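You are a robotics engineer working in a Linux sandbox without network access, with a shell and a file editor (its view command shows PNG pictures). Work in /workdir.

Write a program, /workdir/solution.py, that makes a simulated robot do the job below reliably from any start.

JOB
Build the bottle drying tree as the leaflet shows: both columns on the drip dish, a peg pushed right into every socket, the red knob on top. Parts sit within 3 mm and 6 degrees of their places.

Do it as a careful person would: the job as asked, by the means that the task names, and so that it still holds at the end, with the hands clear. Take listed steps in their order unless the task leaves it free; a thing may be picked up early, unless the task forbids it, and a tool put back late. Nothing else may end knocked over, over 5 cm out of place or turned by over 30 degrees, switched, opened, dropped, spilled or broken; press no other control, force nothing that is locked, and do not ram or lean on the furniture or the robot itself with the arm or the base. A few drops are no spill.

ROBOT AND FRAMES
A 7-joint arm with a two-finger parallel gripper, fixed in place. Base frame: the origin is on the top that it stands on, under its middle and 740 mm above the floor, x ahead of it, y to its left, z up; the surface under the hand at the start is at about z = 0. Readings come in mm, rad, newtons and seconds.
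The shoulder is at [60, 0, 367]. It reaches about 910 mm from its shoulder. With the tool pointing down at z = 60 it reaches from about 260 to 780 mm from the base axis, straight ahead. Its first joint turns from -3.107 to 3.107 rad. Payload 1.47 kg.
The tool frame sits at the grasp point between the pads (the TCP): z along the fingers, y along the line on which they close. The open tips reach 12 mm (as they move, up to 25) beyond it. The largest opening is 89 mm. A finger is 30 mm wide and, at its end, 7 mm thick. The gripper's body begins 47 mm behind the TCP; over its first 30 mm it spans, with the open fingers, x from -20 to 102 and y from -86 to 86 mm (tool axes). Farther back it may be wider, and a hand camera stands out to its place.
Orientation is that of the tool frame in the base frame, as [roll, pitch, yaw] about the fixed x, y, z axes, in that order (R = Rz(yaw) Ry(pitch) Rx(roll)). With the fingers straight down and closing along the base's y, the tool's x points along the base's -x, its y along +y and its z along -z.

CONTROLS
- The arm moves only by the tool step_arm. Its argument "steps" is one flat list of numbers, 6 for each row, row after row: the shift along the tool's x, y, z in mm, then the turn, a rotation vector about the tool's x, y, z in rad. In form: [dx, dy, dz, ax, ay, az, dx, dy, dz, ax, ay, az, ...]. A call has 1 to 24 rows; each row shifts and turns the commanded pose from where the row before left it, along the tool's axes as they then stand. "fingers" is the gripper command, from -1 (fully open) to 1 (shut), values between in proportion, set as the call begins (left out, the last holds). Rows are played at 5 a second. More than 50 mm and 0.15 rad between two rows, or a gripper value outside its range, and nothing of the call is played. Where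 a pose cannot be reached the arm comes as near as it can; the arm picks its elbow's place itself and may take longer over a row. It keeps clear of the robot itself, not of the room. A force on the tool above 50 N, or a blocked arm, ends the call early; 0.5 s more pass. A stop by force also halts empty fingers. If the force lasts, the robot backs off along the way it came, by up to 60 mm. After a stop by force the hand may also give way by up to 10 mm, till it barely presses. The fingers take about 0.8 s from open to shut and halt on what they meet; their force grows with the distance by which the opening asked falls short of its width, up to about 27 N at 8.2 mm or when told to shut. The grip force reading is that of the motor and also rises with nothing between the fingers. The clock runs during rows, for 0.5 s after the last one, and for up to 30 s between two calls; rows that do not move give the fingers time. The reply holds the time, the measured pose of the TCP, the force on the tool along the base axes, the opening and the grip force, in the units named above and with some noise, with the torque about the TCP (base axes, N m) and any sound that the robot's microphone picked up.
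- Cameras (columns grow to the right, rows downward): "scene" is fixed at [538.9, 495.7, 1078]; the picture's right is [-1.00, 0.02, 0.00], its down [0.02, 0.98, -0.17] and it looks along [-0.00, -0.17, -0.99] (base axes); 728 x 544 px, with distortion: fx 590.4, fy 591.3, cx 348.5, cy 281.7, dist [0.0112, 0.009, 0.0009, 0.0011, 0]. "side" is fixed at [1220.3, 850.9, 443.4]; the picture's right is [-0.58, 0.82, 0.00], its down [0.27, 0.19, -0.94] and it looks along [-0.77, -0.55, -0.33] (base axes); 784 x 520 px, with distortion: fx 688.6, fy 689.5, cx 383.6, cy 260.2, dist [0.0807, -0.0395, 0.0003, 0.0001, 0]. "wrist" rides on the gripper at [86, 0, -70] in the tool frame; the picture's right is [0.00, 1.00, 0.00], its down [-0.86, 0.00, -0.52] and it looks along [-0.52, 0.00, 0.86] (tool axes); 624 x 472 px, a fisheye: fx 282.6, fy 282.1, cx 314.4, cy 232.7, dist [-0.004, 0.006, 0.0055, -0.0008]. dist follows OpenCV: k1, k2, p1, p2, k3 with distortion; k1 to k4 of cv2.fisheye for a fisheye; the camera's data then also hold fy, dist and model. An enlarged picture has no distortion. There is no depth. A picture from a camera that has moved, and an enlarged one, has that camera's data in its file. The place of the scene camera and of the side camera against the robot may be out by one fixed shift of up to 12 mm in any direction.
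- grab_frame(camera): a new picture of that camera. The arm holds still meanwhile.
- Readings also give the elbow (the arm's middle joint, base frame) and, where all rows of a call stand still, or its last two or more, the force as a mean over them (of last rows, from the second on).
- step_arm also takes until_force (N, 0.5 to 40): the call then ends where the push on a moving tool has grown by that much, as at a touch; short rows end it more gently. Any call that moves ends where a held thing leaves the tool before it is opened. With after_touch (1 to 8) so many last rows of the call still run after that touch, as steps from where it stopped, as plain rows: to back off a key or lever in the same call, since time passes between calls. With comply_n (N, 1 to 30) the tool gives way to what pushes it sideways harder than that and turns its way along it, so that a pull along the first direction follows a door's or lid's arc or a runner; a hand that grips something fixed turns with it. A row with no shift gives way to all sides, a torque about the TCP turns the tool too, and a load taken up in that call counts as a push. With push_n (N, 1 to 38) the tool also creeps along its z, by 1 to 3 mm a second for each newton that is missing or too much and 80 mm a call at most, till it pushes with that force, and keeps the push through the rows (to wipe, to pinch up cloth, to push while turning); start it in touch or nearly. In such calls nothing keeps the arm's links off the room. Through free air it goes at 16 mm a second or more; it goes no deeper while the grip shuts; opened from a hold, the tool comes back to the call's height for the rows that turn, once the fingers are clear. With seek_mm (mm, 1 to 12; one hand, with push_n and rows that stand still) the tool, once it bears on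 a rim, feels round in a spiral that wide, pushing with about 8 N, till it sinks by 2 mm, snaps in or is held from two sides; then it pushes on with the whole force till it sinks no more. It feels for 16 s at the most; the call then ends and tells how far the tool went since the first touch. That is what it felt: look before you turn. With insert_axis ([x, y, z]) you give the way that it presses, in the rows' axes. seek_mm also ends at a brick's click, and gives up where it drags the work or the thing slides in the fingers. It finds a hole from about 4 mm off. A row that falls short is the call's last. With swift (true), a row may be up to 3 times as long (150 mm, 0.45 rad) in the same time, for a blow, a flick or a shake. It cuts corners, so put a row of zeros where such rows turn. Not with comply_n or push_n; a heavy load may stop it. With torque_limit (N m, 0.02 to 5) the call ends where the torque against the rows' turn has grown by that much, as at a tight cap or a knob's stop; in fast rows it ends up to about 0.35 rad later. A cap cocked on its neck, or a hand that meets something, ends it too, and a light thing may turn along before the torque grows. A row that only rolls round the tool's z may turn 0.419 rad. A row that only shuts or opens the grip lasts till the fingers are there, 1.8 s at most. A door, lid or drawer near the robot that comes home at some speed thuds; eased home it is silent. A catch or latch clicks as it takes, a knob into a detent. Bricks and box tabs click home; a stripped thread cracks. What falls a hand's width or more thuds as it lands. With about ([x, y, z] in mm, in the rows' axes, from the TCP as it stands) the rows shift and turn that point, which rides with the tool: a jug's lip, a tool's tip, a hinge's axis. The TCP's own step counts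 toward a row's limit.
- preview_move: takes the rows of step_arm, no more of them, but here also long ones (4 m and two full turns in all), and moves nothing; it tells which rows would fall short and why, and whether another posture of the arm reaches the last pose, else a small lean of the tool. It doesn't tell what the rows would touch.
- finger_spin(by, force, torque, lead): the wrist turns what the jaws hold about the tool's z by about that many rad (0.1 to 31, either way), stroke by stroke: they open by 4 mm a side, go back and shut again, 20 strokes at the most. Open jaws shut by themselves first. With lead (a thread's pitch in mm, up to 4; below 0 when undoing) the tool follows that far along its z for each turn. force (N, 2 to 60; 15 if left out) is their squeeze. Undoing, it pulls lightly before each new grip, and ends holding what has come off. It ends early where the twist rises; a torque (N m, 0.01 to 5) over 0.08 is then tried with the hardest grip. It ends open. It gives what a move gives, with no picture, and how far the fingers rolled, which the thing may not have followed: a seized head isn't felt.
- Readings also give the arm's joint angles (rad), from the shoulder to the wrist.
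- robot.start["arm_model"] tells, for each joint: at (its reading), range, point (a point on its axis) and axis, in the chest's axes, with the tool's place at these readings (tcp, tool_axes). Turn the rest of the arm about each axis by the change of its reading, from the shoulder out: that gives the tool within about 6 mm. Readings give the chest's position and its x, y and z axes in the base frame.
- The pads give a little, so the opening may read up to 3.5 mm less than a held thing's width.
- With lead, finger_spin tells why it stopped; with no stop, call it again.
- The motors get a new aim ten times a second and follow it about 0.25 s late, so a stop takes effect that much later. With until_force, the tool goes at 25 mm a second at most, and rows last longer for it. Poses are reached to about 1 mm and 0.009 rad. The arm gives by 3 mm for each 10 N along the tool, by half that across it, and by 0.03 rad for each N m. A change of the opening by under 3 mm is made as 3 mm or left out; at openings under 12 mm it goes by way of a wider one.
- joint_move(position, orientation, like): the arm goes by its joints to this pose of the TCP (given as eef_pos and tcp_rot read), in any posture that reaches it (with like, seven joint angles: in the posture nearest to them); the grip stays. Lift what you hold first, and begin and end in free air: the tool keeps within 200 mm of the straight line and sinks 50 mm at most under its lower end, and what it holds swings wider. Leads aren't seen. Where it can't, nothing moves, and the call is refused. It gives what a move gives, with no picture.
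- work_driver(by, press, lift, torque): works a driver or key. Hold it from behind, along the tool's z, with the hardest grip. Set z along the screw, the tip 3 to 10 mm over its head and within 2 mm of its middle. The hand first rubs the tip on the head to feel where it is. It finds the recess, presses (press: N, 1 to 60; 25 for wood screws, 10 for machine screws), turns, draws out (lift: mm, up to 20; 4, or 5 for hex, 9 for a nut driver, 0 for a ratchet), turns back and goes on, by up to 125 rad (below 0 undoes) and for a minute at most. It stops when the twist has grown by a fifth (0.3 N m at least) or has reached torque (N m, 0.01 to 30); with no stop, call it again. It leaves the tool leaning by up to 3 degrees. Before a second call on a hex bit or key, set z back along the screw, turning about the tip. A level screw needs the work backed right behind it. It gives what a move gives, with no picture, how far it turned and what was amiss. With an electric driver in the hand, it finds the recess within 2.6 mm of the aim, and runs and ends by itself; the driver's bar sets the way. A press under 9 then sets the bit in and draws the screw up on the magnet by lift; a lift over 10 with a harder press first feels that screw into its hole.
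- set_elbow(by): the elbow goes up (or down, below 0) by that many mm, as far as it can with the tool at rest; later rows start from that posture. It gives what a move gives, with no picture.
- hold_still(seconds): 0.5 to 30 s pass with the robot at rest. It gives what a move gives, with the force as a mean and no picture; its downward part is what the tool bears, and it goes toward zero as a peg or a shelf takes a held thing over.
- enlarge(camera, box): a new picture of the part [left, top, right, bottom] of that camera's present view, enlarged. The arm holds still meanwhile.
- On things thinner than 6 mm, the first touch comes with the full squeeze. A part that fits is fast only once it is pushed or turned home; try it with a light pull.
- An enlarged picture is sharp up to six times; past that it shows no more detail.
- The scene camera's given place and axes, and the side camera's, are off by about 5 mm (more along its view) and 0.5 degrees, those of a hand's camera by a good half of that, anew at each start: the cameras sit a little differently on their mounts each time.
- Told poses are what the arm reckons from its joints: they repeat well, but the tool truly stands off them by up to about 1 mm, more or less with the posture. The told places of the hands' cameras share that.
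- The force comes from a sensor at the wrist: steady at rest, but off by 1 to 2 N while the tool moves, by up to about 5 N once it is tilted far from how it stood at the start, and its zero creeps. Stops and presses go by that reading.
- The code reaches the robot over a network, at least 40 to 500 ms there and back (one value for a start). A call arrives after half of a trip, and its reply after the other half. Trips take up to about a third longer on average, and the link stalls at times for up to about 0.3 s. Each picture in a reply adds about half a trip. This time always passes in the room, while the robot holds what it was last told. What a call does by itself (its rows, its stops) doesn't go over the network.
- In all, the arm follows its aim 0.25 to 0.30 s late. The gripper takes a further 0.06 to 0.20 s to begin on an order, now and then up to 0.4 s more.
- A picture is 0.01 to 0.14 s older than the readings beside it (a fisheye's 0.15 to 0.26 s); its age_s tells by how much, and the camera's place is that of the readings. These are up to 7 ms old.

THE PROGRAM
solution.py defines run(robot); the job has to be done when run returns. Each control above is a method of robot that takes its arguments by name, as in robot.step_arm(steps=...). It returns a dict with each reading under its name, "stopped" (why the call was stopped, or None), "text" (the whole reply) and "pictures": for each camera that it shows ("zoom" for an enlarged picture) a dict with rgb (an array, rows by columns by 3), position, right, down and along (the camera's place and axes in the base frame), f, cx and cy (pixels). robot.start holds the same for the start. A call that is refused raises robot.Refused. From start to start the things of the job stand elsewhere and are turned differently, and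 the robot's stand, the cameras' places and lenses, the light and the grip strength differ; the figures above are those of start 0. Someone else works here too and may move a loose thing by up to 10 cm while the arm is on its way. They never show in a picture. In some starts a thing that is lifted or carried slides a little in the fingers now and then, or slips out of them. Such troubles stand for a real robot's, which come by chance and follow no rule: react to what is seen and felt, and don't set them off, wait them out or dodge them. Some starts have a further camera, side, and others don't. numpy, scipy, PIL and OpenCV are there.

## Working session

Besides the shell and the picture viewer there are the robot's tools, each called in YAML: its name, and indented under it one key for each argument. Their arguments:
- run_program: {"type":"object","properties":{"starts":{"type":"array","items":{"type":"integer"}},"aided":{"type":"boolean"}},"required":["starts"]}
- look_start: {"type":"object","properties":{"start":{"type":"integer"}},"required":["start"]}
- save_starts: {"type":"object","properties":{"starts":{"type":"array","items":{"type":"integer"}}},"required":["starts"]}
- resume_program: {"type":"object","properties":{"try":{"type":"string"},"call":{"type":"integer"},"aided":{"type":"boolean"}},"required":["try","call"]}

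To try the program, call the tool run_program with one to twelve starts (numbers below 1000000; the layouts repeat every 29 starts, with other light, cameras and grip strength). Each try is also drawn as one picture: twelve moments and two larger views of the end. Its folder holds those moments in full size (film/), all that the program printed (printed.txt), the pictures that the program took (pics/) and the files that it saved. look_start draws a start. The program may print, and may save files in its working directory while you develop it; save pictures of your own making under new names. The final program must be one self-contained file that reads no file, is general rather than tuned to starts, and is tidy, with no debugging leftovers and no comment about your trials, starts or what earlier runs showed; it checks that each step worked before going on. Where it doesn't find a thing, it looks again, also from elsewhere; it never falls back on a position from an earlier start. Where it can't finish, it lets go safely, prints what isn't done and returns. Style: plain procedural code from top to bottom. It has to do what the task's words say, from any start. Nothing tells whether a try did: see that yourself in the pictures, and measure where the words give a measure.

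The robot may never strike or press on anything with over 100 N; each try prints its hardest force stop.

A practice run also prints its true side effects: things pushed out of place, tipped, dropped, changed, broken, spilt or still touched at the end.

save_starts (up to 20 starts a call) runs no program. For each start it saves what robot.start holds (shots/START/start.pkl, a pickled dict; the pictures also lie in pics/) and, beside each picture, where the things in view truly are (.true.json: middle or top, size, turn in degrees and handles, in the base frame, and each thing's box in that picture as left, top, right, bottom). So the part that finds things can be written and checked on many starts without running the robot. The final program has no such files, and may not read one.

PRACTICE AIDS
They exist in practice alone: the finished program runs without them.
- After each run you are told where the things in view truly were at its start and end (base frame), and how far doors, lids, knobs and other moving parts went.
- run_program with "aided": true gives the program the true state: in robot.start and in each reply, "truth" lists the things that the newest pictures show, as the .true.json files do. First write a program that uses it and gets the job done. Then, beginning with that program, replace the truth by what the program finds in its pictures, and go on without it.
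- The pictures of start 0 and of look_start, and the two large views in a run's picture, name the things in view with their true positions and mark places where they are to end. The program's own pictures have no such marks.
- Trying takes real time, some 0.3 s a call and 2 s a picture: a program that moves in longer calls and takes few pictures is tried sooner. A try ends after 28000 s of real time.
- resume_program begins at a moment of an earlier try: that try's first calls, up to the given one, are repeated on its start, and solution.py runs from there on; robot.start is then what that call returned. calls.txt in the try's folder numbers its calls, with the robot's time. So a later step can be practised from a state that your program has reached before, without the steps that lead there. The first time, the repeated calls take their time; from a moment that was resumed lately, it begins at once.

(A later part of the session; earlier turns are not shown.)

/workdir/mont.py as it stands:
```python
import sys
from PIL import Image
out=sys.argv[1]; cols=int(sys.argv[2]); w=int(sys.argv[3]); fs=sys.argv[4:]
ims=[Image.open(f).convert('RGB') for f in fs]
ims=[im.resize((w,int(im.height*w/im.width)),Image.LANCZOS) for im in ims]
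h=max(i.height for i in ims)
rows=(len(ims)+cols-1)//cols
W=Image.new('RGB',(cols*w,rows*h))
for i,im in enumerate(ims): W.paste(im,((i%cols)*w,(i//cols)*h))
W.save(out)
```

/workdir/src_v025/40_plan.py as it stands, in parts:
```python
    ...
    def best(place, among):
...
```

run_program:
  starts: [77,1,13,14,22,24,26,35]

```text
start 77: the program ran to its end; ended at 469 s after 276 calls; force stops 0; side effects: none; picture: runs/029_start77/film.png
truly, at the start (base frame, mm): drip dish middle [515.0, 172.0, 45.0], turned -176.0 degrees; green column middle [782.0, 280.0, 70.0], turned -20.0 degrees; white peg middle [675.0, 262.0, 62.0], turned -176.0 degrees; white peg middle [678.0, 216.0, 62.0], turned -176.0 degrees; white peg middle [681.0, 170.0, 62.0], turned -176.0 degrees; white peg middle [684.0, 124.0, 62.0], turned -176.0 degrees; green column middle [242.0, 215.0, 70.0], turned -176.0 degrees; white peg middle [346.0, 242.0, 62.0], turned -176.0 degrees; white peg middle [349.0, 196.0, 62.0], turned -176.0 degrees; white peg middle [351.0, 150.0, 62.0], turned -176.0 degrees; white peg middle [354.0, 104.0, 62.0], turned -176.0 degrees; red top knob middle [258.0, 80.0, 43.0], turned 132.0 degrees; leaflet middle [521.0, -210.0, 133.0], turned 180.0 degrees; cheese dish middle [300.0, -435.0, 140.0], turned 0.0 degrees; spinner lid middle [510.0, -497.0, 243.0], turned to -0.0 degrees (shut 0.0, open 95.0); spinner crank middle [558.0, -495.0, 282.0], turned to -0.0 degrees (shut 0.0, open 360.0)
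truly, at the end (base frame, mm): drip dish middle [515.0, 172.0, 45.0], turned -176.0 degrees; green column middle [516.0, 172.0, 200.0], turned -41.0 degrees; white peg middle [559.0, 134.0, 210.0], turned 154.0 degrees; white peg middle [478.0, 129.0, 210.0], turned 112.0 degrees; white peg middle [472.0, 210.0, 210.0], turned -123.0 degrees; white peg middle [553.0, 216.0, 210.0], turned 166.0 degrees; green column middle [516.0, 172.0, 110.0], turned -176.0 degrees; white peg middle [519.0, 115.0, 120.0], turned 108.0 degrees; white peg middle [458.0, 168.0, 120.0], turned 121.0 degrees; white peg middle [512.0, 230.0, 120.0], turned -168.0 degrees; white peg middle [573.0, 176.0, 120.0], turned 85.0 degrees; red top knob middle [516.0, 172.0, 263.0], turned -175.0 degrees
truly, parts that move: spinner lid turns from 0 (shut) to 95 (open) degrees: -0 at the start, -0 to -0 on the way, -0 at the end; spinner crank turns from 0 (shut) to 360 (open) degrees: -0 at the start, -0 to -0 on the way, -0 at the end; cheese mill presser slides from 0 (shut) to 38 (open) mm: -0 at the start, -0 to -0 on the way, -0 at the end; cheese mill lid turns from 0 (shut) to 100 (open) degrees: -0 at the start, -0 to -0 on the way, -0 at the end
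[218] STOP emulated slide 20
[219] STOP feel False
[265] STOP feel True
The tree is built.
[276] end; cpu 30

start 1: the program ran to its end; ended at 496 s after 323 calls; force stops 0; side effects: none; picture: runs/029_start1/film.png
truly, at the start (base frame, mm): drip dish middle [511.0, 213.0, 45.0], turned -179.0 degrees; green column middle [772.0, 358.0, 58.0], turned -121.0 degrees; white peg middle [674.0, 297.0, 62.0], turned -179.0 degrees; white peg middle [675.0, 251.0, 62.0], turned -179.0 degrees; white peg middle [676.0, 205.0, 62.0], turned -179.0 degrees; white peg middle [677.0, 159.0, 62.0], turned -179.0 degrees; green column middle [243.0, 342.0, 58.0], turned -3.0 degrees; white peg middle [344.0, 289.0, 62.0], turned -179.0 degrees; white peg middle [345.0, 243.0, 62.0], turned -179.0 degrees; white peg middle [346.0, 197.0, 62.0], turned -179.0 degrees; white peg middle [347.0, 151.0, 62.0], turned -179.0 degrees; red top knob middle [244.0, 133.0, 43.0], turned -140.0 degrees; tree board middle [512.0, 158.0, 17.0], turned -179.0 degrees
truly, at the end (base frame, mm): drip dish middle [511.0, 213.0, 45.0], turned -179.0 degrees; green column middle [510.0, 213.0, 200.0], turned -134.0 degrees; white peg middle [552.0, 173.0, 211.0], turned 123.0 degrees; white peg middle [471.0, 171.0, 211.0], turned 100.0 degrees; white peg middle [469.0, 253.0, 210.0], turned -125.0 degrees; white peg middle [550.0, 254.0, 210.0], turned 145.0 degrees; green column middle [510.0, 213.0, 110.0], turned 1.0 degrees; white peg middle [512.0, 156.0, 121.0], turned 88.0 degrees; white peg middle [453.0, 212.0, 120.0], turned 100.0 degrees; white peg middle [509.0, 271.0, 120.0], turned -170.0 degrees; white peg middle [568.0, 214.0, 120.0],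 turned 83.0 degrees; red top knob middle [511.0, 213.0, 263.0], turned -178.0 degrees
[239] STOP emulated slide 3
[272] STOP feel True
[310] STOP feel True
[313] STOP step_arm stopped in row 8: the torque grew by the amount asked; the commanded pose is now the measured one
The tree is built.
[323] end; cpu 25

start 13: the program ran to its end; ended at 429 s after 268 calls; force stops 0; side effects: none; picture: runs/029_start13/film.png
truly, at the start (base frame, mm): drip dish middle [471.0, 232.0, 45.0], turned -4.0 degrees; green column middle [203.0, 176.0, 70.0], turned -14.0 degrees; white peg middle [301.0, 163.0, 62.0], turned -4.0 degrees; white peg middle [304.0, 209.0, 62.0], turned -4.0 degrees; white peg middle [307.0, 255.0, 62.0], turned -4.0 degrees; white peg middle [311.0, 301.0, 62.0], turned -4.0 degrees; green column middle [748.0, 132.0, 70.0], turned -28.0 degrees; white peg middle [631.0, 141.0, 62.0], turned -4.0 degrees; white peg middle [634.0, 187.0, 62.0], turned -4.0 degrees; white peg middle [637.0, 233.0, 62.0], turned -4.0 degrees; white peg middle [640.0, 278.0, 62.0], turned -4.0 degrees; red top knob middle [706.0, 277.0, 43.0], turned -109.0 degrees; tree board middle [475.0, 287.0, 17.0], turned -4.0 degrees; leaflet middle [514.0, 603.0, 133.0], turned 3.0 degrees
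truly, at the end (base frame, mm): drip dish middle [471.0, 232.0, 45.0], turned -4.0 degrees; green column middle [471.0, 232.0, 110.0], turned -4.0 degrees; white peg middle [475.0, 289.0, 120.0], turned 5.0 degrees; white peg middle [414.0, 235.0, 120.0], turned 59.0 degrees; white peg middle [467.0, 174.0, 121.0], turned -103.0 degrees; white peg middle [529.0, 228.0, 120.0], turned -67.0 degrees; green column middle [471.0, 232.0, 200.0], turned -50.0 degrees; white peg middle [515.0, 269.0, 211.0], turned -14.0 degrees; white peg middle [433.0, 276.0, 210.0], turned 49.0 degrees; white peg middle [427.0, 194.0, 210.0], turned 82.0 degrees; white peg middle [508.0, 188.0, 211.0], turned -53.0 degrees; red top knob middle [471.0, 232.0, 263.0], turned 176.0 degrees
[231] STOP emulated slide 12
[232] STOP feel False
[259] STOP feel True
The tree is built.
[268] end; cpu 30

start 14: the program ran to its end; ended at 830 s after 416 calls; force stops 0; side effects: none; picture: runs/029_start14/film.png
truly, at the start (base frame, mm): drip dish middle [587.0, 127.0, 45.0], turned 179.0 degrees; green column middle [870.0, 213.0, 70.0], turned 137.0 degrees; white peg middle [754.0, 202.0, 62.0], turned 179.0 degrees; white peg middle [752.0, 156.0, 62.0], turned 179.0 degrees; white peg middle [751.0, 110.0, 62.0], turned 179.0 degrees; white peg middle [750.0, 64.0, 62.0], turned 179.0 degrees; green column middle [318.0, 233.0, 70.0], turned 96.0 degrees; white peg middle [424.0, 211.0, 62.0], turned 179.0 degrees; white peg middle [423.0, 165.0, 62.0], turned 179.0 degrees; white peg middle [421.0, 119.0, 62.0], turned 179.0 degrees; white peg middle [420.0, 73.0, 62.0], turned 179.0 degrees; red top knob middle [357.0, 16.0, 43.0], turned -108.0 degrees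; tree board middle [585.0, 72.0, 17.0], turned 179.0 degrees
truly, at the end (base frame, mm): drip dish middle [587.0, 127.0, 45.0], turned 179.0 degrees; green column middle [587.0, 127.0, 200.0], turned -136.0 degrees; white peg middle [546.0, 87.0, 210.0], turned 3.0 degrees; white peg middle [547.0, 168.0, 211.0], turned -140.0 degrees; white peg middle [629.0, 167.0, 210.0], turned 107.0 degrees; white peg middle [627.0, 85.0, 210.0], turned -144.0 degrees; green column middle [587.0, 127.0, 110.0], turned 89.0 degrees; white peg middle [586.0, 69.0, 120.0], turned 104.0 degrees; white peg middle [529.0, 128.0, 120.0], turned 116.0 degrees; white peg middle [588.0, 184.0, 120.0], turned -172.0 degrees; white peg middle [645.0, 126.0, 120.0], turned 116.0 degrees; red top knob middle [588.0, 127.0, 263.0], turned -91.0 degrees
[127] STOP step_arm stopped in row 5: the held thing left the tool; the commanded pose is now the measured one
Trouble: the column slipped out of the fingers.
Trouble: the peg is not where it was.
Trouble: the peg is not where it was.
Trouble: the peg is not where it was.
[355] STOP emulated slide 6
[367] STOP feel False
[405] STOP feel True
The tree is built.
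[416] end; cpu 216

start 22: the program ran to its end; ended at 481 s after 305 calls; force stops 0; side effects: none; picture: runs/029_start22/film.png
truly, at the start (base frame, mm): drip dish middle [431.0, 312.0, 45.0], turned 180.0 degrees; green column middle [725.0, 562.0, 29.0], turned -152.0 degrees; white peg middle [596.0, 392.0, 62.0], turned 180.0 degrees; white peg middle [596.0, 346.0, 62.0], turned 180.0 degrees; white peg middle [596.0, 300.0, 62.0], turned 180.0 degrees; white peg middle [596.0, 254.0, 62.0], turned 180.0 degrees; green column middle [182.0, 403.0, 70.0], turned -70.0 degrees; white peg middle [266.0, 393.0, 62.0], turned 180.0 degrees; white peg middle [266.0, 347.0, 62.0], turned 180.0 degrees; white peg middle [266.0, 301.0, 62.0], turned 180.0 degrees; white peg middle [266.0, 255.0, 62.0], turned 180.0 degrees; red top knob middle [182.0, 200.0, 43.0], turned -177.0 degrees; tree board middle [431.0, 257.0, 17.0], turned 180.0 degrees
truly, at the end (base frame, mm): drip dish middle [431.0, 312.0, 45.0], turned 180.0 degrees; green column middle [431.0, 312.0, 200.0], turned -135.0 degrees; white peg middle [391.0, 353.0, 211.0], turned -131.0 degrees; white peg middle [472.0, 353.0, 210.0], turned 108.0 degrees; white peg middle [471.0, 271.0, 210.0], turned 149.0 degrees; white peg middle [390.0, 272.0, 210.0], turned -72.0 degrees; green column middle [431.0, 312.0, 110.0], turned -90.0 degrees; white peg middle [430.0, 255.0, 120.0], turned 75.0 degrees; white peg middle [373.0, 313.0, 121.0], turned -122.0 degrees; white peg middle [431.0, 370.0, 121.0], turned 137.0 degrees; white peg middle [488.0, 312.0, 120.0], turned 98.0 degrees; red top knob middle [431.0, 313.0, 263.0], turned 180.0 degrees
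[250] STOP emulated slide 9
[251] STOP feel False
[292] STOP feel True
[295] STOP step_arm stopped in row 9: the torque grew by the amount asked; the commanded pose is now the measured one
The tree is built.
[305] end; cpu 30

start 24: the program ran to its end; ended at 494 s after 303 calls; force stops 0; side effects: none; picture: runs/029_start24/film.png
truly, at the start (base frame, mm): drip dish middle [479.0, 247.0, 45.0], turned 0.0 degrees; green column middle [219.0, 14.0, 29.0], turned -171.0 degrees; white peg middle [314.0, 168.0, 62.0], turned 0.0 degrees; white peg middle [314.0, 214.0, 62.0], turned 0.0 degrees; white peg middle [314.0, 260.0, 62.0], turned 0.0 degrees; white peg middle [314.0, 306.0, 62.0], turned 0.0 degrees; green column middle [745.0, 93.0, 58.0], turned 64.0 degrees; white peg middle [644.0, 166.0, 62.0], turned 0.0 degrees; white peg middle [644.0, 212.0, 62.0], turned 0.0 degrees; white peg middle [644.0, 258.0, 62.0], turned 0.0 degrees; white peg middle [644.0, 304.0, 62.0], turned 0.0 degrees; red top knob middle [743.0, 292.0, 43.0], turned -116.0 degrees; tree board middle [479.0, 302.0, 17.0], turned 0.0 degrees; leaflet middle [507.0, 595.0, 133.0], turned -3.0 degrees
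truly, at the end (base frame, mm): drip dish middle [479.0, 247.0, 45.0], turned 0.0 degrees; green column middle [479.0, 247.0, 110.0], turned 90.0 degrees; white peg middle [421.0, 247.0, 120.0], turned 63.0 degrees; white peg middle [479.0, 190.0, 120.0], turned -105.0 degrees; white peg middle [537.0, 247.0, 120.0], turned 63.0 degrees; white peg middle [479.0, 305.0, 120.0], turned 9.0 degrees; green column middle [479.0, 247.0, 200.0], turned 46.0 degrees; white peg middle [519.0, 288.0, 210.0], turned -36.0 degrees; white peg middle [438.0, 288.0, 210.0], turned 54.0 degrees; white peg middle [439.0, 206.0, 211.0], turned 104.0 degrees; white peg middle [520.0, 207.0, 210.0], turned -30.0 degrees; red top knob middle [479.0, 248.0, 263.0], turned -89.0 degrees
[215] STOP emulated slide 3
[247] STOP feel True
[294] STOP feel True
The tree is built.
[303] end; cpu 25

start 26: the program ran to its end; ended at 635 s after 316 calls; force stops 0; side effects: none; picture: runs/029_start26/film.png
truly, at the start (base frame, mm): drip dish middle [486.0, 277.0, 45.0], turned 178.0 degrees; green column middle [782.0, 340.0, 70.0], turned -17.0 degrees; white peg middle [653.0, 351.0, 62.0], turned 178.0 degrees; white peg middle [652.0, 305.0, 62.0], turned 178.0 degrees; white peg middle [650.0, 259.0, 62.0], turned 178.0 degrees; white peg middle [648.0, 213.0, 62.0], turned 178.0 degrees; green column middle [218.0, 346.0, 70.0], turned 178.0 degrees; white peg middle [323.0, 362.0, 62.0], turned 178.0 degrees; white peg middle [322.0, 316.0, 62.0], turned 178.0 degrees; white peg middle [320.0, 270.0, 62.0], turned 178.0 degrees; white peg middle [319.0, 224.0, 62.0], turned 178.0 degrees; red top knob middle [252.0, 171.0, 43.0], turned -81.0 degrees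; leaflet middle [553.0, -107.0, 133.0], turned 178.0 degrees; tree board middle [484.0, 222.0, 17.0], turned 178.0 degrees; spinner lid middle [460.0, -397.0, 243.0], turned to -0.0 degrees (shut 0.0, open 95.0); salad spinner middle [460.0, -387.0, 174.0], turned 0.0 degrees
truly, at the end (base frame, mm): drip dish middle [486.0, 277.0, 45.0], turned 178.0 degrees; green column middle [486.0, 277.0, 200.0], turned 44.0 degrees; white peg middle [527.0, 317.0, 210.0], turned -95.0 degrees; white peg middle [525.0, 235.0, 210.0], turned 148.0 degrees; white peg middle [444.0, 237.0, 210.0], turned -95.0 degrees; white peg middle [446.0, 318.0, 211.0], turned -137.0 degrees; green column middle [486.0, 277.0, 110.0], turned 178.0 degrees; white peg middle [484.0, 219.0, 120.0], turned 74.0 degrees; white peg middle [428.0, 279.0, 121.0], turned -125.0 degrees; white peg middle [487.0, 334.0, 121.0], turned 137.0 degrees; white peg middle [543.0, 275.0, 120.0], turned 80.0 degrees; red top knob middle [486.0, 277.0, 263.0], turned -91.0 degrees
truly, parts that move: spinner lid turns from 0 (shut) to 95 (open) degrees: -0 at the start, -0 to -0 on the way, -0 at the end
[25] STOP step_arm stopped in row 3: the held thing left the tool; the commanded pose is now the measured one
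Trouble: the column slipped out of the fingers.
[234] STOP emulated slide 3
[268] STOP feel True
[307] STOP feel True
The tree is built.
[316] end; cpu 27

start 35: the program ran to its end; ended at 427 s after 283 calls; force stops 0; side effects: none; picture: runs/029_start35/film.png
truly, at the start (base frame, mm): drip dish middle [462.0, 306.0, 45.0], turned 179.0 degrees; green column middle [781.0, 437.0, 58.0], turned -48.0 degrees; white peg middle [630.0, 382.0, 62.0], turned 179.0 degrees; white peg middle [628.0, 336.0, 62.0], turned 179.0 degrees; white peg middle [627.0, 290.0, 62.0], turned 179.0 degrees; white peg middle [626.0, 244.0, 62.0], turned 179.0 degrees; green column middle [216.0, 381.0, 70.0], turned 84.0 degrees; white peg middle [300.0, 391.0, 62.0], turned 179.0 degrees; white peg middle [298.0, 345.0, 62.0], turned 179.0 degrees; white peg middle [297.0, 299.0, 62.0], turned 179.0 degrees; white peg middle [296.0, 253.0, 62.0], turned 179.0 degrees; red top knob middle [196.0, 217.0, 43.0], turned 101.0 degrees; leaflet middle [500.0, -54.0, 133.0], turned 179.0 degrees; tree board middle [461.0, 251.0, 17.0], turned 179.0 degrees; spinner crank middle [508.0, -345.0, 282.0], turned to -0.0 degrees (shut 0.0, open 360.0)
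truly, at the end (base frame, mm): drip dish middle [463.0, 306.0, 45.0], turned 179.0 degrees; green column middle [462.0, 307.0, 200.0], turned 44.0 degrees; white peg middle [503.0, 347.0, 210.0], turned 108.0 degrees; white peg middle [502.0, 266.0, 211.0], turned 132.0 degrees; white peg middle [421.0, 266.0, 210.0], turned -94.0 degrees; white peg middle [422.0, 348.0, 210.0], turned -144.0 degrees; green column middle [463.0, 307.0, 110.0], turned 89.0 degrees; white peg middle [520.0, 306.0, 120.0], turned 164.0 degrees; white peg middle [462.0, 249.0, 120.0], turned 74.0 degrees; white peg middle [405.0, 308.0, 120.0], turned -118.0 degrees; white peg middle [464.0, 364.0, 121.0], turned 138.0 degrees; red top knob middle [463.0, 307.0, 263.0], turned 89.0 degrees
truly, parts that move: spinner crank turns from 0 (shut) to 360 (open) degrees: -0 at the start, -0 to -0 on the way, -0 at the end
[227] STOP emulated slide 6
[232] STOP feel False
[274] STOP feel True
The tree is built.
[283] end; cpu 24
```

```bash
cd /workdir; L=runs/029_start14/log.txt; n=$(grep -n 'slipped' $L | head -1 | cut -d: -f1); sed -n "$((n-6)),\$p" $L | awk '/fit peg/{ if ($6<0.55 && $0 !~ /XXX/) {low++; if(low>2) next} else low=0 } {print}' | grep -v 'grip none\|offset\|push\|feel' | cut -c1-150 | awk '/==== step 7/{exit} {print}' | head -90
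```

```text
[114|183]   fit peg wrist 114 0.90 [586.5 101.5  83.1] t40.5 h-91 y-72.7 moved [0.2 0.1 0.5] 2.5deg
[114|183] ==== step 5 column
[114|183] grip column loose [870.5 214.5  12.1] t0.2 h81 y47.2 cost1.5 w36+22 h75 lean39 -> goal 0.2s
[119|190]   fit column wrist 119 0.91 [870.1 213.6  12.8] t0.1 h88 y47.2 moved [-0.4 -0.8  0.6] 0.1deg
[127|205] STOP step_arm stopped in row 5: the held thing left the tool; the commanded pose is now the measured one
[127|205] TROUBLE the column slipped out of the fingers
[130|208]   fit column scene 130 0.82 [826.1 182.9  30.5] t66.4 h-104 y-35.5 moved [ 2.2 -1.4  1.6] 3.7deg
[130|208]   fit column scene 130 0.30 [822.9 184.3  62.5] t112.0 h-98 y11.1 moved [-1.2  2.5 -1.6] 2.6deg
[130|208]   fit column scene 130 0.14 [809.6  93.8  29.8] t66.7 h82 y151.4 moved [ 0.8 -2.7  0.9] 2.8deg
[130|208] ==== check
[133|214]   fit dish wrist 133 0.95 [586.3 126.2   0.2] t0.0 h40 y-1.1 moved [-0.4 -0.1  0.1] 0.0deg
[133|214]   fit column wrist 133 0.78 [586.7 126.4  51.5] t0.3 h147 y-1.2 moved [ 0.4  0.2 -0.7] 0.3deg
[133|214]   fit peg wrist 133 0.75 [612.5 126.   82.9] t40.4 h-1 y-54.1 moved [0.4 0.1 1.1] 2.4deg
[133|214]   fit peg wrist 133 0.71 [587.1 152.5  82.7] t40.2 h88 y10.1 moved [-0.   0.6  1.1] 2.0deg
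[133|214]   fit peg wrist 133 0.84 [560.7 127.   82.1] t38.5 h178 y-66.9 moved [-0.5  0.   0.6] 0.3deg
[133|214]   fit peg wrist 133 0.93 [586.  100.4  82.7] t39.3 h-90 y-72.8 moved [-0.1 -0.6  1. ] 1.4deg
[133|214] ==== step 5 column
[133|214] grip column loose [826.3 182.6  28.6] t66.4 h-104 y-35.5 cost4.8 w16+9 h112 lean39 -> goal 0.1s
[136|219]   fit column wrist 136 0.91 [825.5 182.1  29.1] t66.6 h-103 y-35.1 moved [-0.8 -0.4  0.5] 0.4deg
[145|236]   fit column wrist 145 0.87 [585.7 125.7 200.4] t0.1 h69 y-46.1 moved [-0.2 -1.1  1. ] 0.5deg
[145|236]   in hand: slid [ 1.4 -0.6 -0.2] [-0.2  0.1 -0.5] 
[145|236]   fit column wrist 145 0.83 [587.  126.4  51.6] t0.3 h134 y-1.3 moved [ 0.3 -0.   0. ] 0.1deg
[153|248]   fit column wrist 153 0.73 [587.1 126.6  52. ] t0.0 h148 y-1.5 moved [0.1 0.2 0.5] 0.3deg
[153|248]   fit column wrist 153 0.85 [586.9 126.6 142.4] t0.1 h15 y-46.6 moved [-0.2  0.   0.4] 0.2deg
[153|248] ==== step 6 peg
[153|248] grip peg racked [750.6  65.8  12.1] t0.0 h-113 y-1.1 cost0.4 w12+22 h82 lean14 -> goal 0.1s
[157|253]   fit peg wrist 157 0.97 [751.2  64.9  12.6] t0.2 h-116 y-1.2 moved [ 0.6 -0.8  0.5] 0.2deg
[166|268]   fit peg wrist 166 0.75 [627.8  81.6 215.4] t37.9 h-45 y44.2 moved [-0.4 -0.5  0.1] 0.7deg
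[166|268]   in hand: slid [-0.3 -0.3 -0.1] [-0.6  0.1 -0.3] 
[166|268]   fit column wrist 166 0.79 [586.7 126.5 142.5] t0.1 h107 y-46.4 moved [-0.2 -0.1  0.1] 0.2deg
[171|276]   fit column wrist 171 0.82 [586.5 126.9 142.2] t0.1 h23 y-46.3 moved [-0.2  0.4 -0.3] 0.2deg
[171|276]   fit peg wrist 171 0.92 [604.  108.6 172.6] t40.0 h-46 y43.6 moved [-0.1  0.1  0.3] 1.7deg
```

View /workdir/runs/029_start14/film.png

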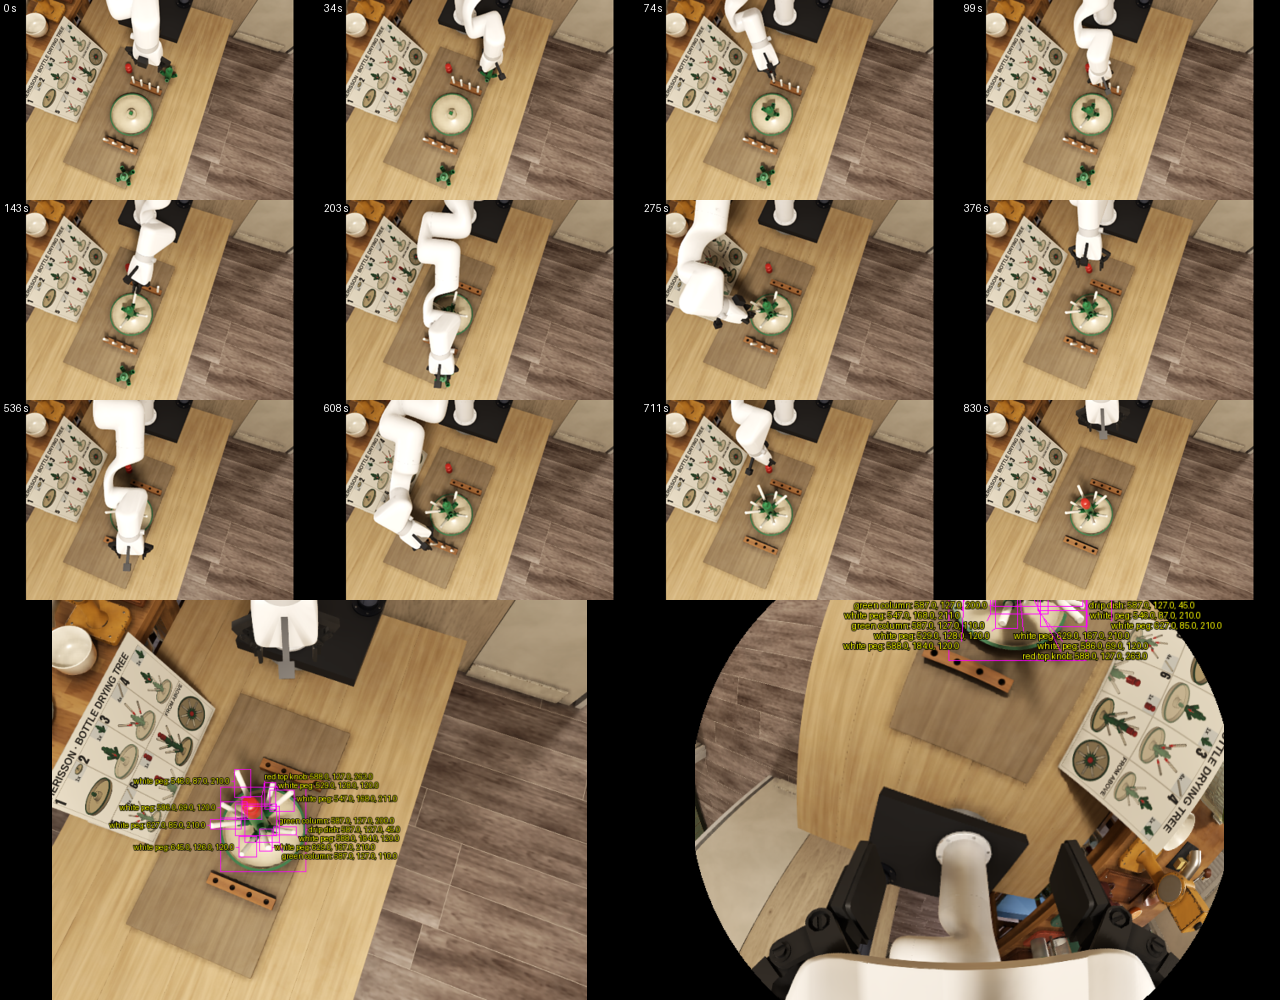

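```bash
cd /workdir; L=runs/029_start14/log.txt; awk '/==== step 7/{on=1} /==== step 8/{exit} on{print}' $L | awk '/fit peg/{ if ($6<0.6) {low++; if(low>2) next} else low=0 } {print}' | grep -v 'grip none\|offset\|push\|feel' | cut -c1-135 | awk '/==== check/{c=1;print;next} /==== step/{c=0} !c{print}' | head -60
```

```text
[171|276] ==== step 7 peg
[171|276] grip peg racked [751.5 111.8  12.1] t0.0 h-113 y-1.1 cost0.8 w12+22 h82 lean37 -> goal 0.2s
[174|282]   fit peg wrist 174 0.09 [751.6 111.8  12.1] t0.1 h53 y-1.1 moved [0.1 0.1 0. ] 0.1deg
[174|282]   fit peg wrist 174 0.15 [751.2 111.3  12.2] t7.9 h-124 y-1.4 moved [-0.3 -0.4  0.1] 7.9deg
[174|282] TROUBLE the peg is not where it was
[179|289]   fit dish wrist 179 0.57 [587.1 126.1  -0.7] t0.0 h117 y0.0 moved [ 1.1  0.1 -0.7] 0.0deg
[179|289]   fit other wrist 179 0.11 [586.9 125.9  -0.8] t0.0 h-169 y-36.1 moved [-0.2 -0.2 -0.1] 1.0deg
[179|289]   fit other wrist 179 0.13 [586.9 126.2  -2.4] t0.0 h-48 y-33.0 moved [-0.2  0.1 -1.7] 1.9deg
[179|289]   fit other wrist 179 0.13 [586.5 126.3  -1.9] t0.0 h-159 y-22.2 moved [-0.6  0.2 -1.3] 2.9deg
[179|289]   fit other wrist 179 0.14 [586.6 126.1  -0.8] t0.0 h-165 y-18.1 moved [-0.5  0.  -0.1] 1.0deg
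[179|289]   fit other wrist 179 0.16 [587.5 125.3  -1.6] t0.0 h-50 y-15.4 moved [ 0.4 -0.8 -1. ] 2.3deg
[179|289]   fit other wrist 179 0.69 [586.8 125.7  -0.5] t0.1 h75 y-1.4 moved [-0.4 -0.3  0.2] 5.7deg
[179|289]   fit other wrist 179 0.69 [586.8 125.7  -0.5] t0.1 h75 y-1.4 moved [-0.4 -0.4  0.2] 0.3deg
[179|289]   fit other wrist 179 0.69 [586.8 125.7  -0.4] t0.1 h76 y-1.4 moved [-0.4 -0.4  0.2] 6.2deg
[179|289]   fit other wrist 179 0.14 [586.8 125.6  -1.2] t0.0 h-50 y12.2 moved [-0.3 -0.5 -0.5] 1.4deg
[179|289]   fit other wrist 179 0.14 [586.8 126.    0.1] t0.0 h54 y18.1 moved [-0.3 -0.   0.8] 1.3deg
[179|289]   fit other wrist 179 0.12 [586.7 125.8   0.5] t0.1 h-108 y22.0 moved [-0.4 -0.2  1.1] 0.9deg
[179|289]   fit other wrist 179 0.11 [586.5 126.3  -1.9] t0.1 h174 y28.8 moved [-0.6  0.2 -1.3] 0.1deg
[179|289]   fit other wrist 179 0.12 [587.3 125.7  -0.2] t0.0 h-27 y34.7 moved [ 0.2 -0.4  0.4] 0.2deg
[203|368]   fit peg wrist 203 0.64 [420.7  51.3  38.4] t104.8 h90 y-90.0 moved [-1.2 19.2 -0. ] 2.8deg
[203|368]   fit peg wrist 203 0.29 [424.5  31.7  12.5] t65.7 h85 y90.1 moved [ 0.6 -4.5 -4.3] 4.6deg
[203|368]   fit peg wrist 203 0.27 [430.6  34.4  55.7] t113.6 h92 y-90.1 moved [ 6.7 -1.8 -3.4] 2.4deg
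[203|368]   fit peg wrist 203 0.73 [426.7 105.1  15. ] t67.1 h85 y90.2 moved [ 1.4 -2.4 -1.8] 4.7deg
[203|368]   fit peg wrist 203 0.28 [422.5 121.8  66.6] t115.6 h95 y-89.9 moved [-2.8 14.2  7.5] 5.0deg
[203|368]   fit peg wrist 203 0.61 [426.5 111.3  12.7] t47.6 h81 y90.2 moved [-1.1 -2.8 -2.3] 6.7deg
[203|368]   fit peg wrist 203 0.15 [424.2 113.5  91.9] t134.8 h89 y-90.0 moved [-3.4 -0.6  6.1] 0.6deg
[203|368] ==== check
[206|379] ==== step 7 peg
[206|379] grip peg loose [421.4 148.   13. ] t75.2 h-90 y-90.0 cost4.3 w12+9 h94 lean46 -> goal 0.4s
[210|387]   fit peg wrist 210 0.15 [414.7 146.1  14.7] t74.3 h-92 y-91.3 moved [-6.7 -1.9  1.8] 1.9deg
[210|387]   fit peg wrist 210 0.08 [416.2 149.   14.6] t75.1 h-94 y-90.1 moved [-5.2  1.   1.6] 3.6deg
[210|387] TROUBLE the peg is not where it was
[231|451]   fit peg wrist 231 0.64 [425.5  94.3  14.5] t68.1 h85 y90.3 moved [ 1.  -2.9 -2. ] 5.7deg
[231|451]   fit peg wrist 231 0.34 [422.7 108.6  64.6] t113.3 h96 y-90.2 moved [-1.8 11.3  5.9] 5.6deg
[231|451]   fit peg wrist 231 0.59 [425.2 100.1  12.6] t49.1 h80 y90.4 moved [-2.1 -4.  -2.1] 8.4deg
[234|463]   fit peg wrist 234 0.61 [411.7 103.1  25.7] t70.1 h85 y90.6 moved [-11.2  -5.8   9.2] 7.0deg
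[234|463]   fit peg wrist 234 0.42 [418.9 112.9  62.3] t114.0 h94 y-90.1 moved [-4.   4.   3.6] 3.4deg
[234|463]   fit peg wrist 234 0.60 [427.9 114.9  12.4] t45.5 h85 y90.0 moved [ 3.5 -1.8 -2.4] 3.4deg
[234|463]   fit peg wrist 234 0.39 [424.  112.9  88.9] t129.4 h98 y-90.4 moved [-0.5 -3.9  3.5] 8.0deg
[234|463]   fit peg wrist 234 0.00 [420.5  45.1  17.9] t90.0 h90 y90.0 moved [0. 0. 0.] 0.0deg
[259|563]   fit peg wrist 259 0.71 [751.1 110.6  29.9] t2.5 h-99 y-0.7 moved [-0.2 -0.6 -2. ] 2.5deg
[259|563] ==== check
[261|570] ==== step 7 peg
[261|570] grip peg racked [751.1 110.6  29.9] t2.5 h-99 y-0.7 cost0.8 w12+22 h82 lean37 -> goal 0.2s
[264|577]   fit peg wrist 264 0.10 [750.7 110.7  29.9] t2.5 h-107 y-0.7 moved [-0.4  0.1  0. ] 0.3deg
[264|577]   fit peg wrist 264 0.08 [750.8 110.2  29.8] t10.3 h-117 y-1.1 moved [-0.3 -0.4 -0.1] 8.0deg
[264|577] TROUBLE the peg is not where it was
[269|583]   fit dish wrist 269 0.58 [587.1 126.4   0.1] t0.0 h68 y0.0 moved [1.1 0.4 0.1] 0.0deg
[269|583]   fit other wrist 269 0.10 [586.6 126.4  -0.4] t0.0 h169 y-36.3 moved [-0.5  0.  -0.4] 0.8deg
[269|583]   fit other wrist 269 0.11 [587.4 126.2  -0.6] t0.0 h-151 y-32.7 moved [ 0.3 -0.2 -0.7] 1.6deg
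[269|583]   fit other wrist 269 0.13 [586.6 126.7  -1. ] t0.1 h180 y-22.4 moved [-0.5  0.3 -1. ] 2.7deg
[269|583]   fit other wrist 269 0.16 [586.5 126.1   0.1] t0.0 h-160 y-18.2 moved [-0.6 -0.3  0.1] 0.9deg
[269|583]   fit other wrist 269 0.19 [587.2 125.5  -1.2] t0.0 h-97 y-15.5 moved [ 0.1 -0.9 -1.3] 2.3deg
[269|583]   fit other wrist 269 0.68 [586.7 126.   -0.5] t0.1 h145 y-1.5 moved [-0.4 -0.4 -0.5] 5.7deg
[269|583]   fit other wrist 269 0.68 [586.7 126.   -0.5] t0.1 h145 y-1.5 moved [-0.4 -0.4 -0.5] 0.3deg
[269|583]   fit other wrist 269 0.68 [586.7 126.   -0.4] t0.1 h145 y-1.4 moved [-0.4 -0.4 -0.5] 6.3deg
[269|583]   fit other wrist 269 0.11 [587.1 126.6  -0.2] t0.0 h92 y11.9 moved [ 0.   0.2 -0.2] 1.0deg
[269|583]   fit other wrist 269 0.14 [586.8 126.2   0.5] t0.0 h60 y18.0 moved [-0.3 -0.2  0.4] 1.2deg
[269|583]   fit other wrist 269 0.11 [587.  126.2   0.9] t0.0 h-31 y22.0 moved [-0.1 -0.2  0.9] 0.9deg
[269|583]   fit other wrist 269 0.11 [587.2 126.6  -0.3] t0.0 h98 y29.4 moved [ 0.1  0.2 -0.3] 0.6deg
```

```bash
cd /workdir; R=runs/029_start14; python3 mont.py /tmp/m14.png 3 440 $R/ov_174.jpg $R/ov_264.jpg $R/ov_157.jpg; awk '/==== step 7/{n++} n>=4{print}' $R/log.txt | grep -v 'fit \(other\|dish\|column\)\|offset\|push' | head -8 | cut -c1-140
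```

```text
[275|597] ==== step 7 peg
[275|597] grip peg racked [750.9 111.   13.6] t6.4 h-40 y-4.7 cost0.7 w12+22 h82 lean37 -> goal 0.2s
[279|604]   fit peg wrist 279 0.98 [750.5 111.1  13. ] t6.2 h-41 y-4.7 moved [-0.4  0.1 -0.6] 0.2deg
[289|622]   fit peg wrist 289 0.91 [628.8 165.9 215.4] t38.7 h45 y-34.0 moved [-0.1 -0.7 -0.7] 0.5deg
[289|622]   in hand: slid [-0.8 -0.1  0.5] [-0.2  0.2 -0.3] 
[297|634]   fit peg wrist 297 0.88 [605.2 144.3 172.9] t40.4 h44 y-34.7 moved [-0.1 -0.1  0.4] 2.5deg
[297|634] ==== step 8 peg
[297|634] grip peg racked [752.4 157.7  12.1] t0.0 h-113 y-1.1 cost0.6 w12+22 h82 lean15 -> goal 0.3s
```

View /tmp/m14.png

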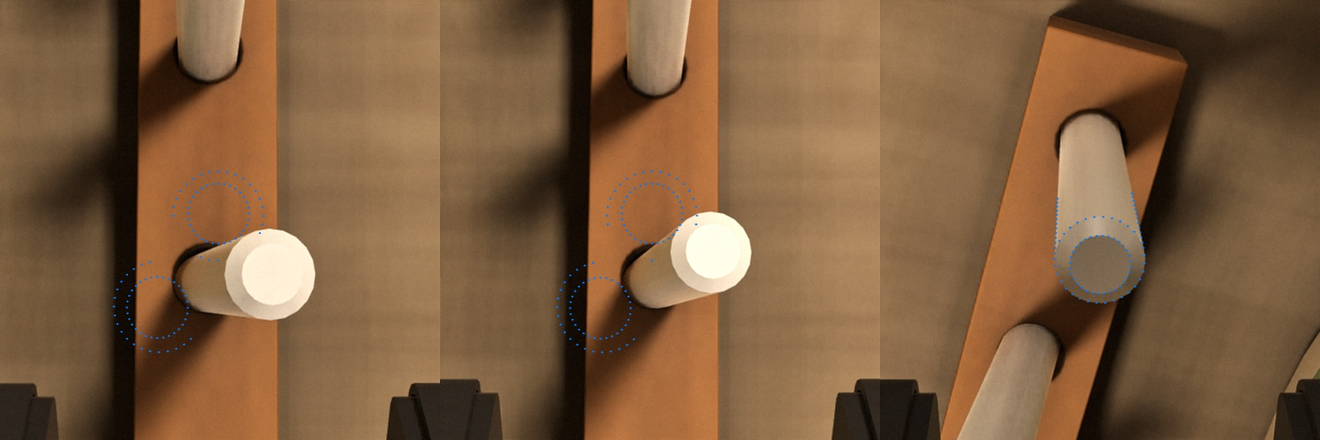

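```bash
cd /workdir; R=runs/029_start14; python3 mont.py /tmp/m14.png 3 400 $R/ov_203.jpg $R/ov_234.jpg $R/ov_210.jpg; cat lib.py | head -40; python3 - <<'E'
import glob,re
# best share in the picture before each first grip on a loose peg, and the share of the close look after it
for f in sorted(glob.glob('/workdir/runs/02[1-49]*/log.txt')):
    L=open(f).read().split('\n'); out=[]; best={}; last=None; want=False
    for l in L:
        m=re.match(r'\[(\d+)\|\d+\]   fit peg wrist (\d+) ([\d.]+) .*? t([\d.]+)',l)
        if m:
            i,s,t=int(m[2]),float(m[3]),float(m[4])
            if want: out[-1].append(s); want=False
            elif t>44: best.setdefault(i,[]).append(s); last=i if len(best[i])>=7 else last
        if 'grip peg loose' in l and last: out.append([max(best[last])]); last=None; want=True
    if out: print(f[14:-8],out)
E
```

```text
import pickle,json,time,sys,glob
exec(''.join(open(f).read() for f in sorted(glob.glob('/workdir/src/[0-9]*.py'))))
np.set_printoptions(precision=2,suppress=True,linewidth=160)
def truth(s):
    th={}
    for f in glob.glob(f'/workdir/shots/{s}/pics/000_*.true.json'):
        for t in json.load(open(f))['things']: th[(t['name'],tuple(t.get('centre',[0])))]=t
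    return list(th.values())
def overlay(view,part,T,blockers=(),im=None,col=(255,0,255)):
    im=view['rgb'].copy() if im is None else im
    for u in visible_edges(view,part,T,blockers)[1]:
        cv2.circle(im,tuple(np.int32(np.rint(u*16))),12,col,-1,cv2.LINE_AA,4)
    return im
def save(ims,cols,w=400,name='/workdir/pics/a.png'):
    ims=[cv2.resize(i,(w,int(w*i.shape[0]/i.shape[1])),interpolation=cv2.INTER_AREA) for i in ims]
    h=max(i.shape[0] for i in ims); ims=[np.pad(i,((0,h-i.shape[0]),(0,0),(0,0))) for i in ims]
    while len(ims)%cols: ims.append(ims[0]*0)
    cv2.imwrite(name,np.vstack([np.hstack(ims[i:i+cols]) for i in range(0,len(ims),cols)])[...,::-1])
def pstr(T):
    return '%s tilt%.1f hd%.1f yaw%.1f'%(T[:3,3],np.degrees(np.arccos(min(1,T[2,2]))),np.degrees(np.arctan2(T[1,2],T[0,2])),np.degrees(np.arctan2(T[1,0],T[0,0])))
def pics_of(run):
    return [f for f in sorted(glob.glob(f'{run}/pics/*.png')) if not f.split('/')[-1].startswith('000_')]
def load_fits(run):
    P=pics_of(run); out=[]
    for f in pickle.load(open(f'{run}/fits.pkl','rb')):
        v=f['view']; v['rgb']=cv2.imread(P[v['pic']-1])[...,::-1].copy(); v['smooth']=cv2.GaussianBlur(v['rgb'].astype(np.float32),(0,0),.8)
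        v['blockers']=[(v['tool'],hand_slabs(v['opening']))] if v['name']=='wrist' else []
        f['blockers']=[(p,PARTS[k[0]]['solids'] if k[0] else [slab(*r) for r in RACKS]) for k,p in f['others']]
        f['part']=PARTS.get(f['name'],DISH); out.append(f)
    return out

def all_grips(): S['grips']={kind: (list_grips(kind, part['holds'], [PLAY]),list_grips(kind, part['holds'] + part['rare_holds'], [PLAY, TIGHT_PLAY])) for kind, part in PARTS.items()}
def desc(c,T):
    tool=T@c['tool']; g=c['tool']
    return 'c%.1f w%d+%d h%d tilt%d'%(c['cost'],c['width'],c['play'],apply(g,Z*22)[2],np.degrees(np.arccos(np.clip(-tool[2,2],-1,1))))
def chain(thing,goal):
    out=[]; t=time.time(); ok=False
    for i in range(4):
        try: c=plan_grip(thing,goal)
        except Trouble as e: out.append(str(e)); break
021_start1 [[0.62, 0.1]]
022_start0 [[0.68, 0.39]]
022_start14 [[0.7, 0.24]]
022_start15 [[0.67, 0.81]]
022_start17 [[0.96, 0.95]]
022_start20 [[0.89, 0.95]]
022_start24 [[0.77, 0.98], [0.72, 0.28], [0.67, 0.36]]
022_start4 [[0.73, 0.94], [0.67, 0.54]]
022_start6 [[0.9, 0.9]]
022_start9 [[0.78, 0.06], [0.78, 0.02]]
024_start0 [[0.92, 0.95]]
024_start10 [[0.93, 0.92], [0.87, 0.88]]
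024_start16 [[0.85, 0.8], [0.93, 0.95]]
024_start2 [[0.94, 0.92]]
024_start21 [[0.86, 0.95], [0.95, 0.92]]
024_start4 [[0.95, 0.94]]
024_start7 [[0.96, 0.95], [0.92, 0.93]]
029_start14 [[0.73, 0.15]]
```

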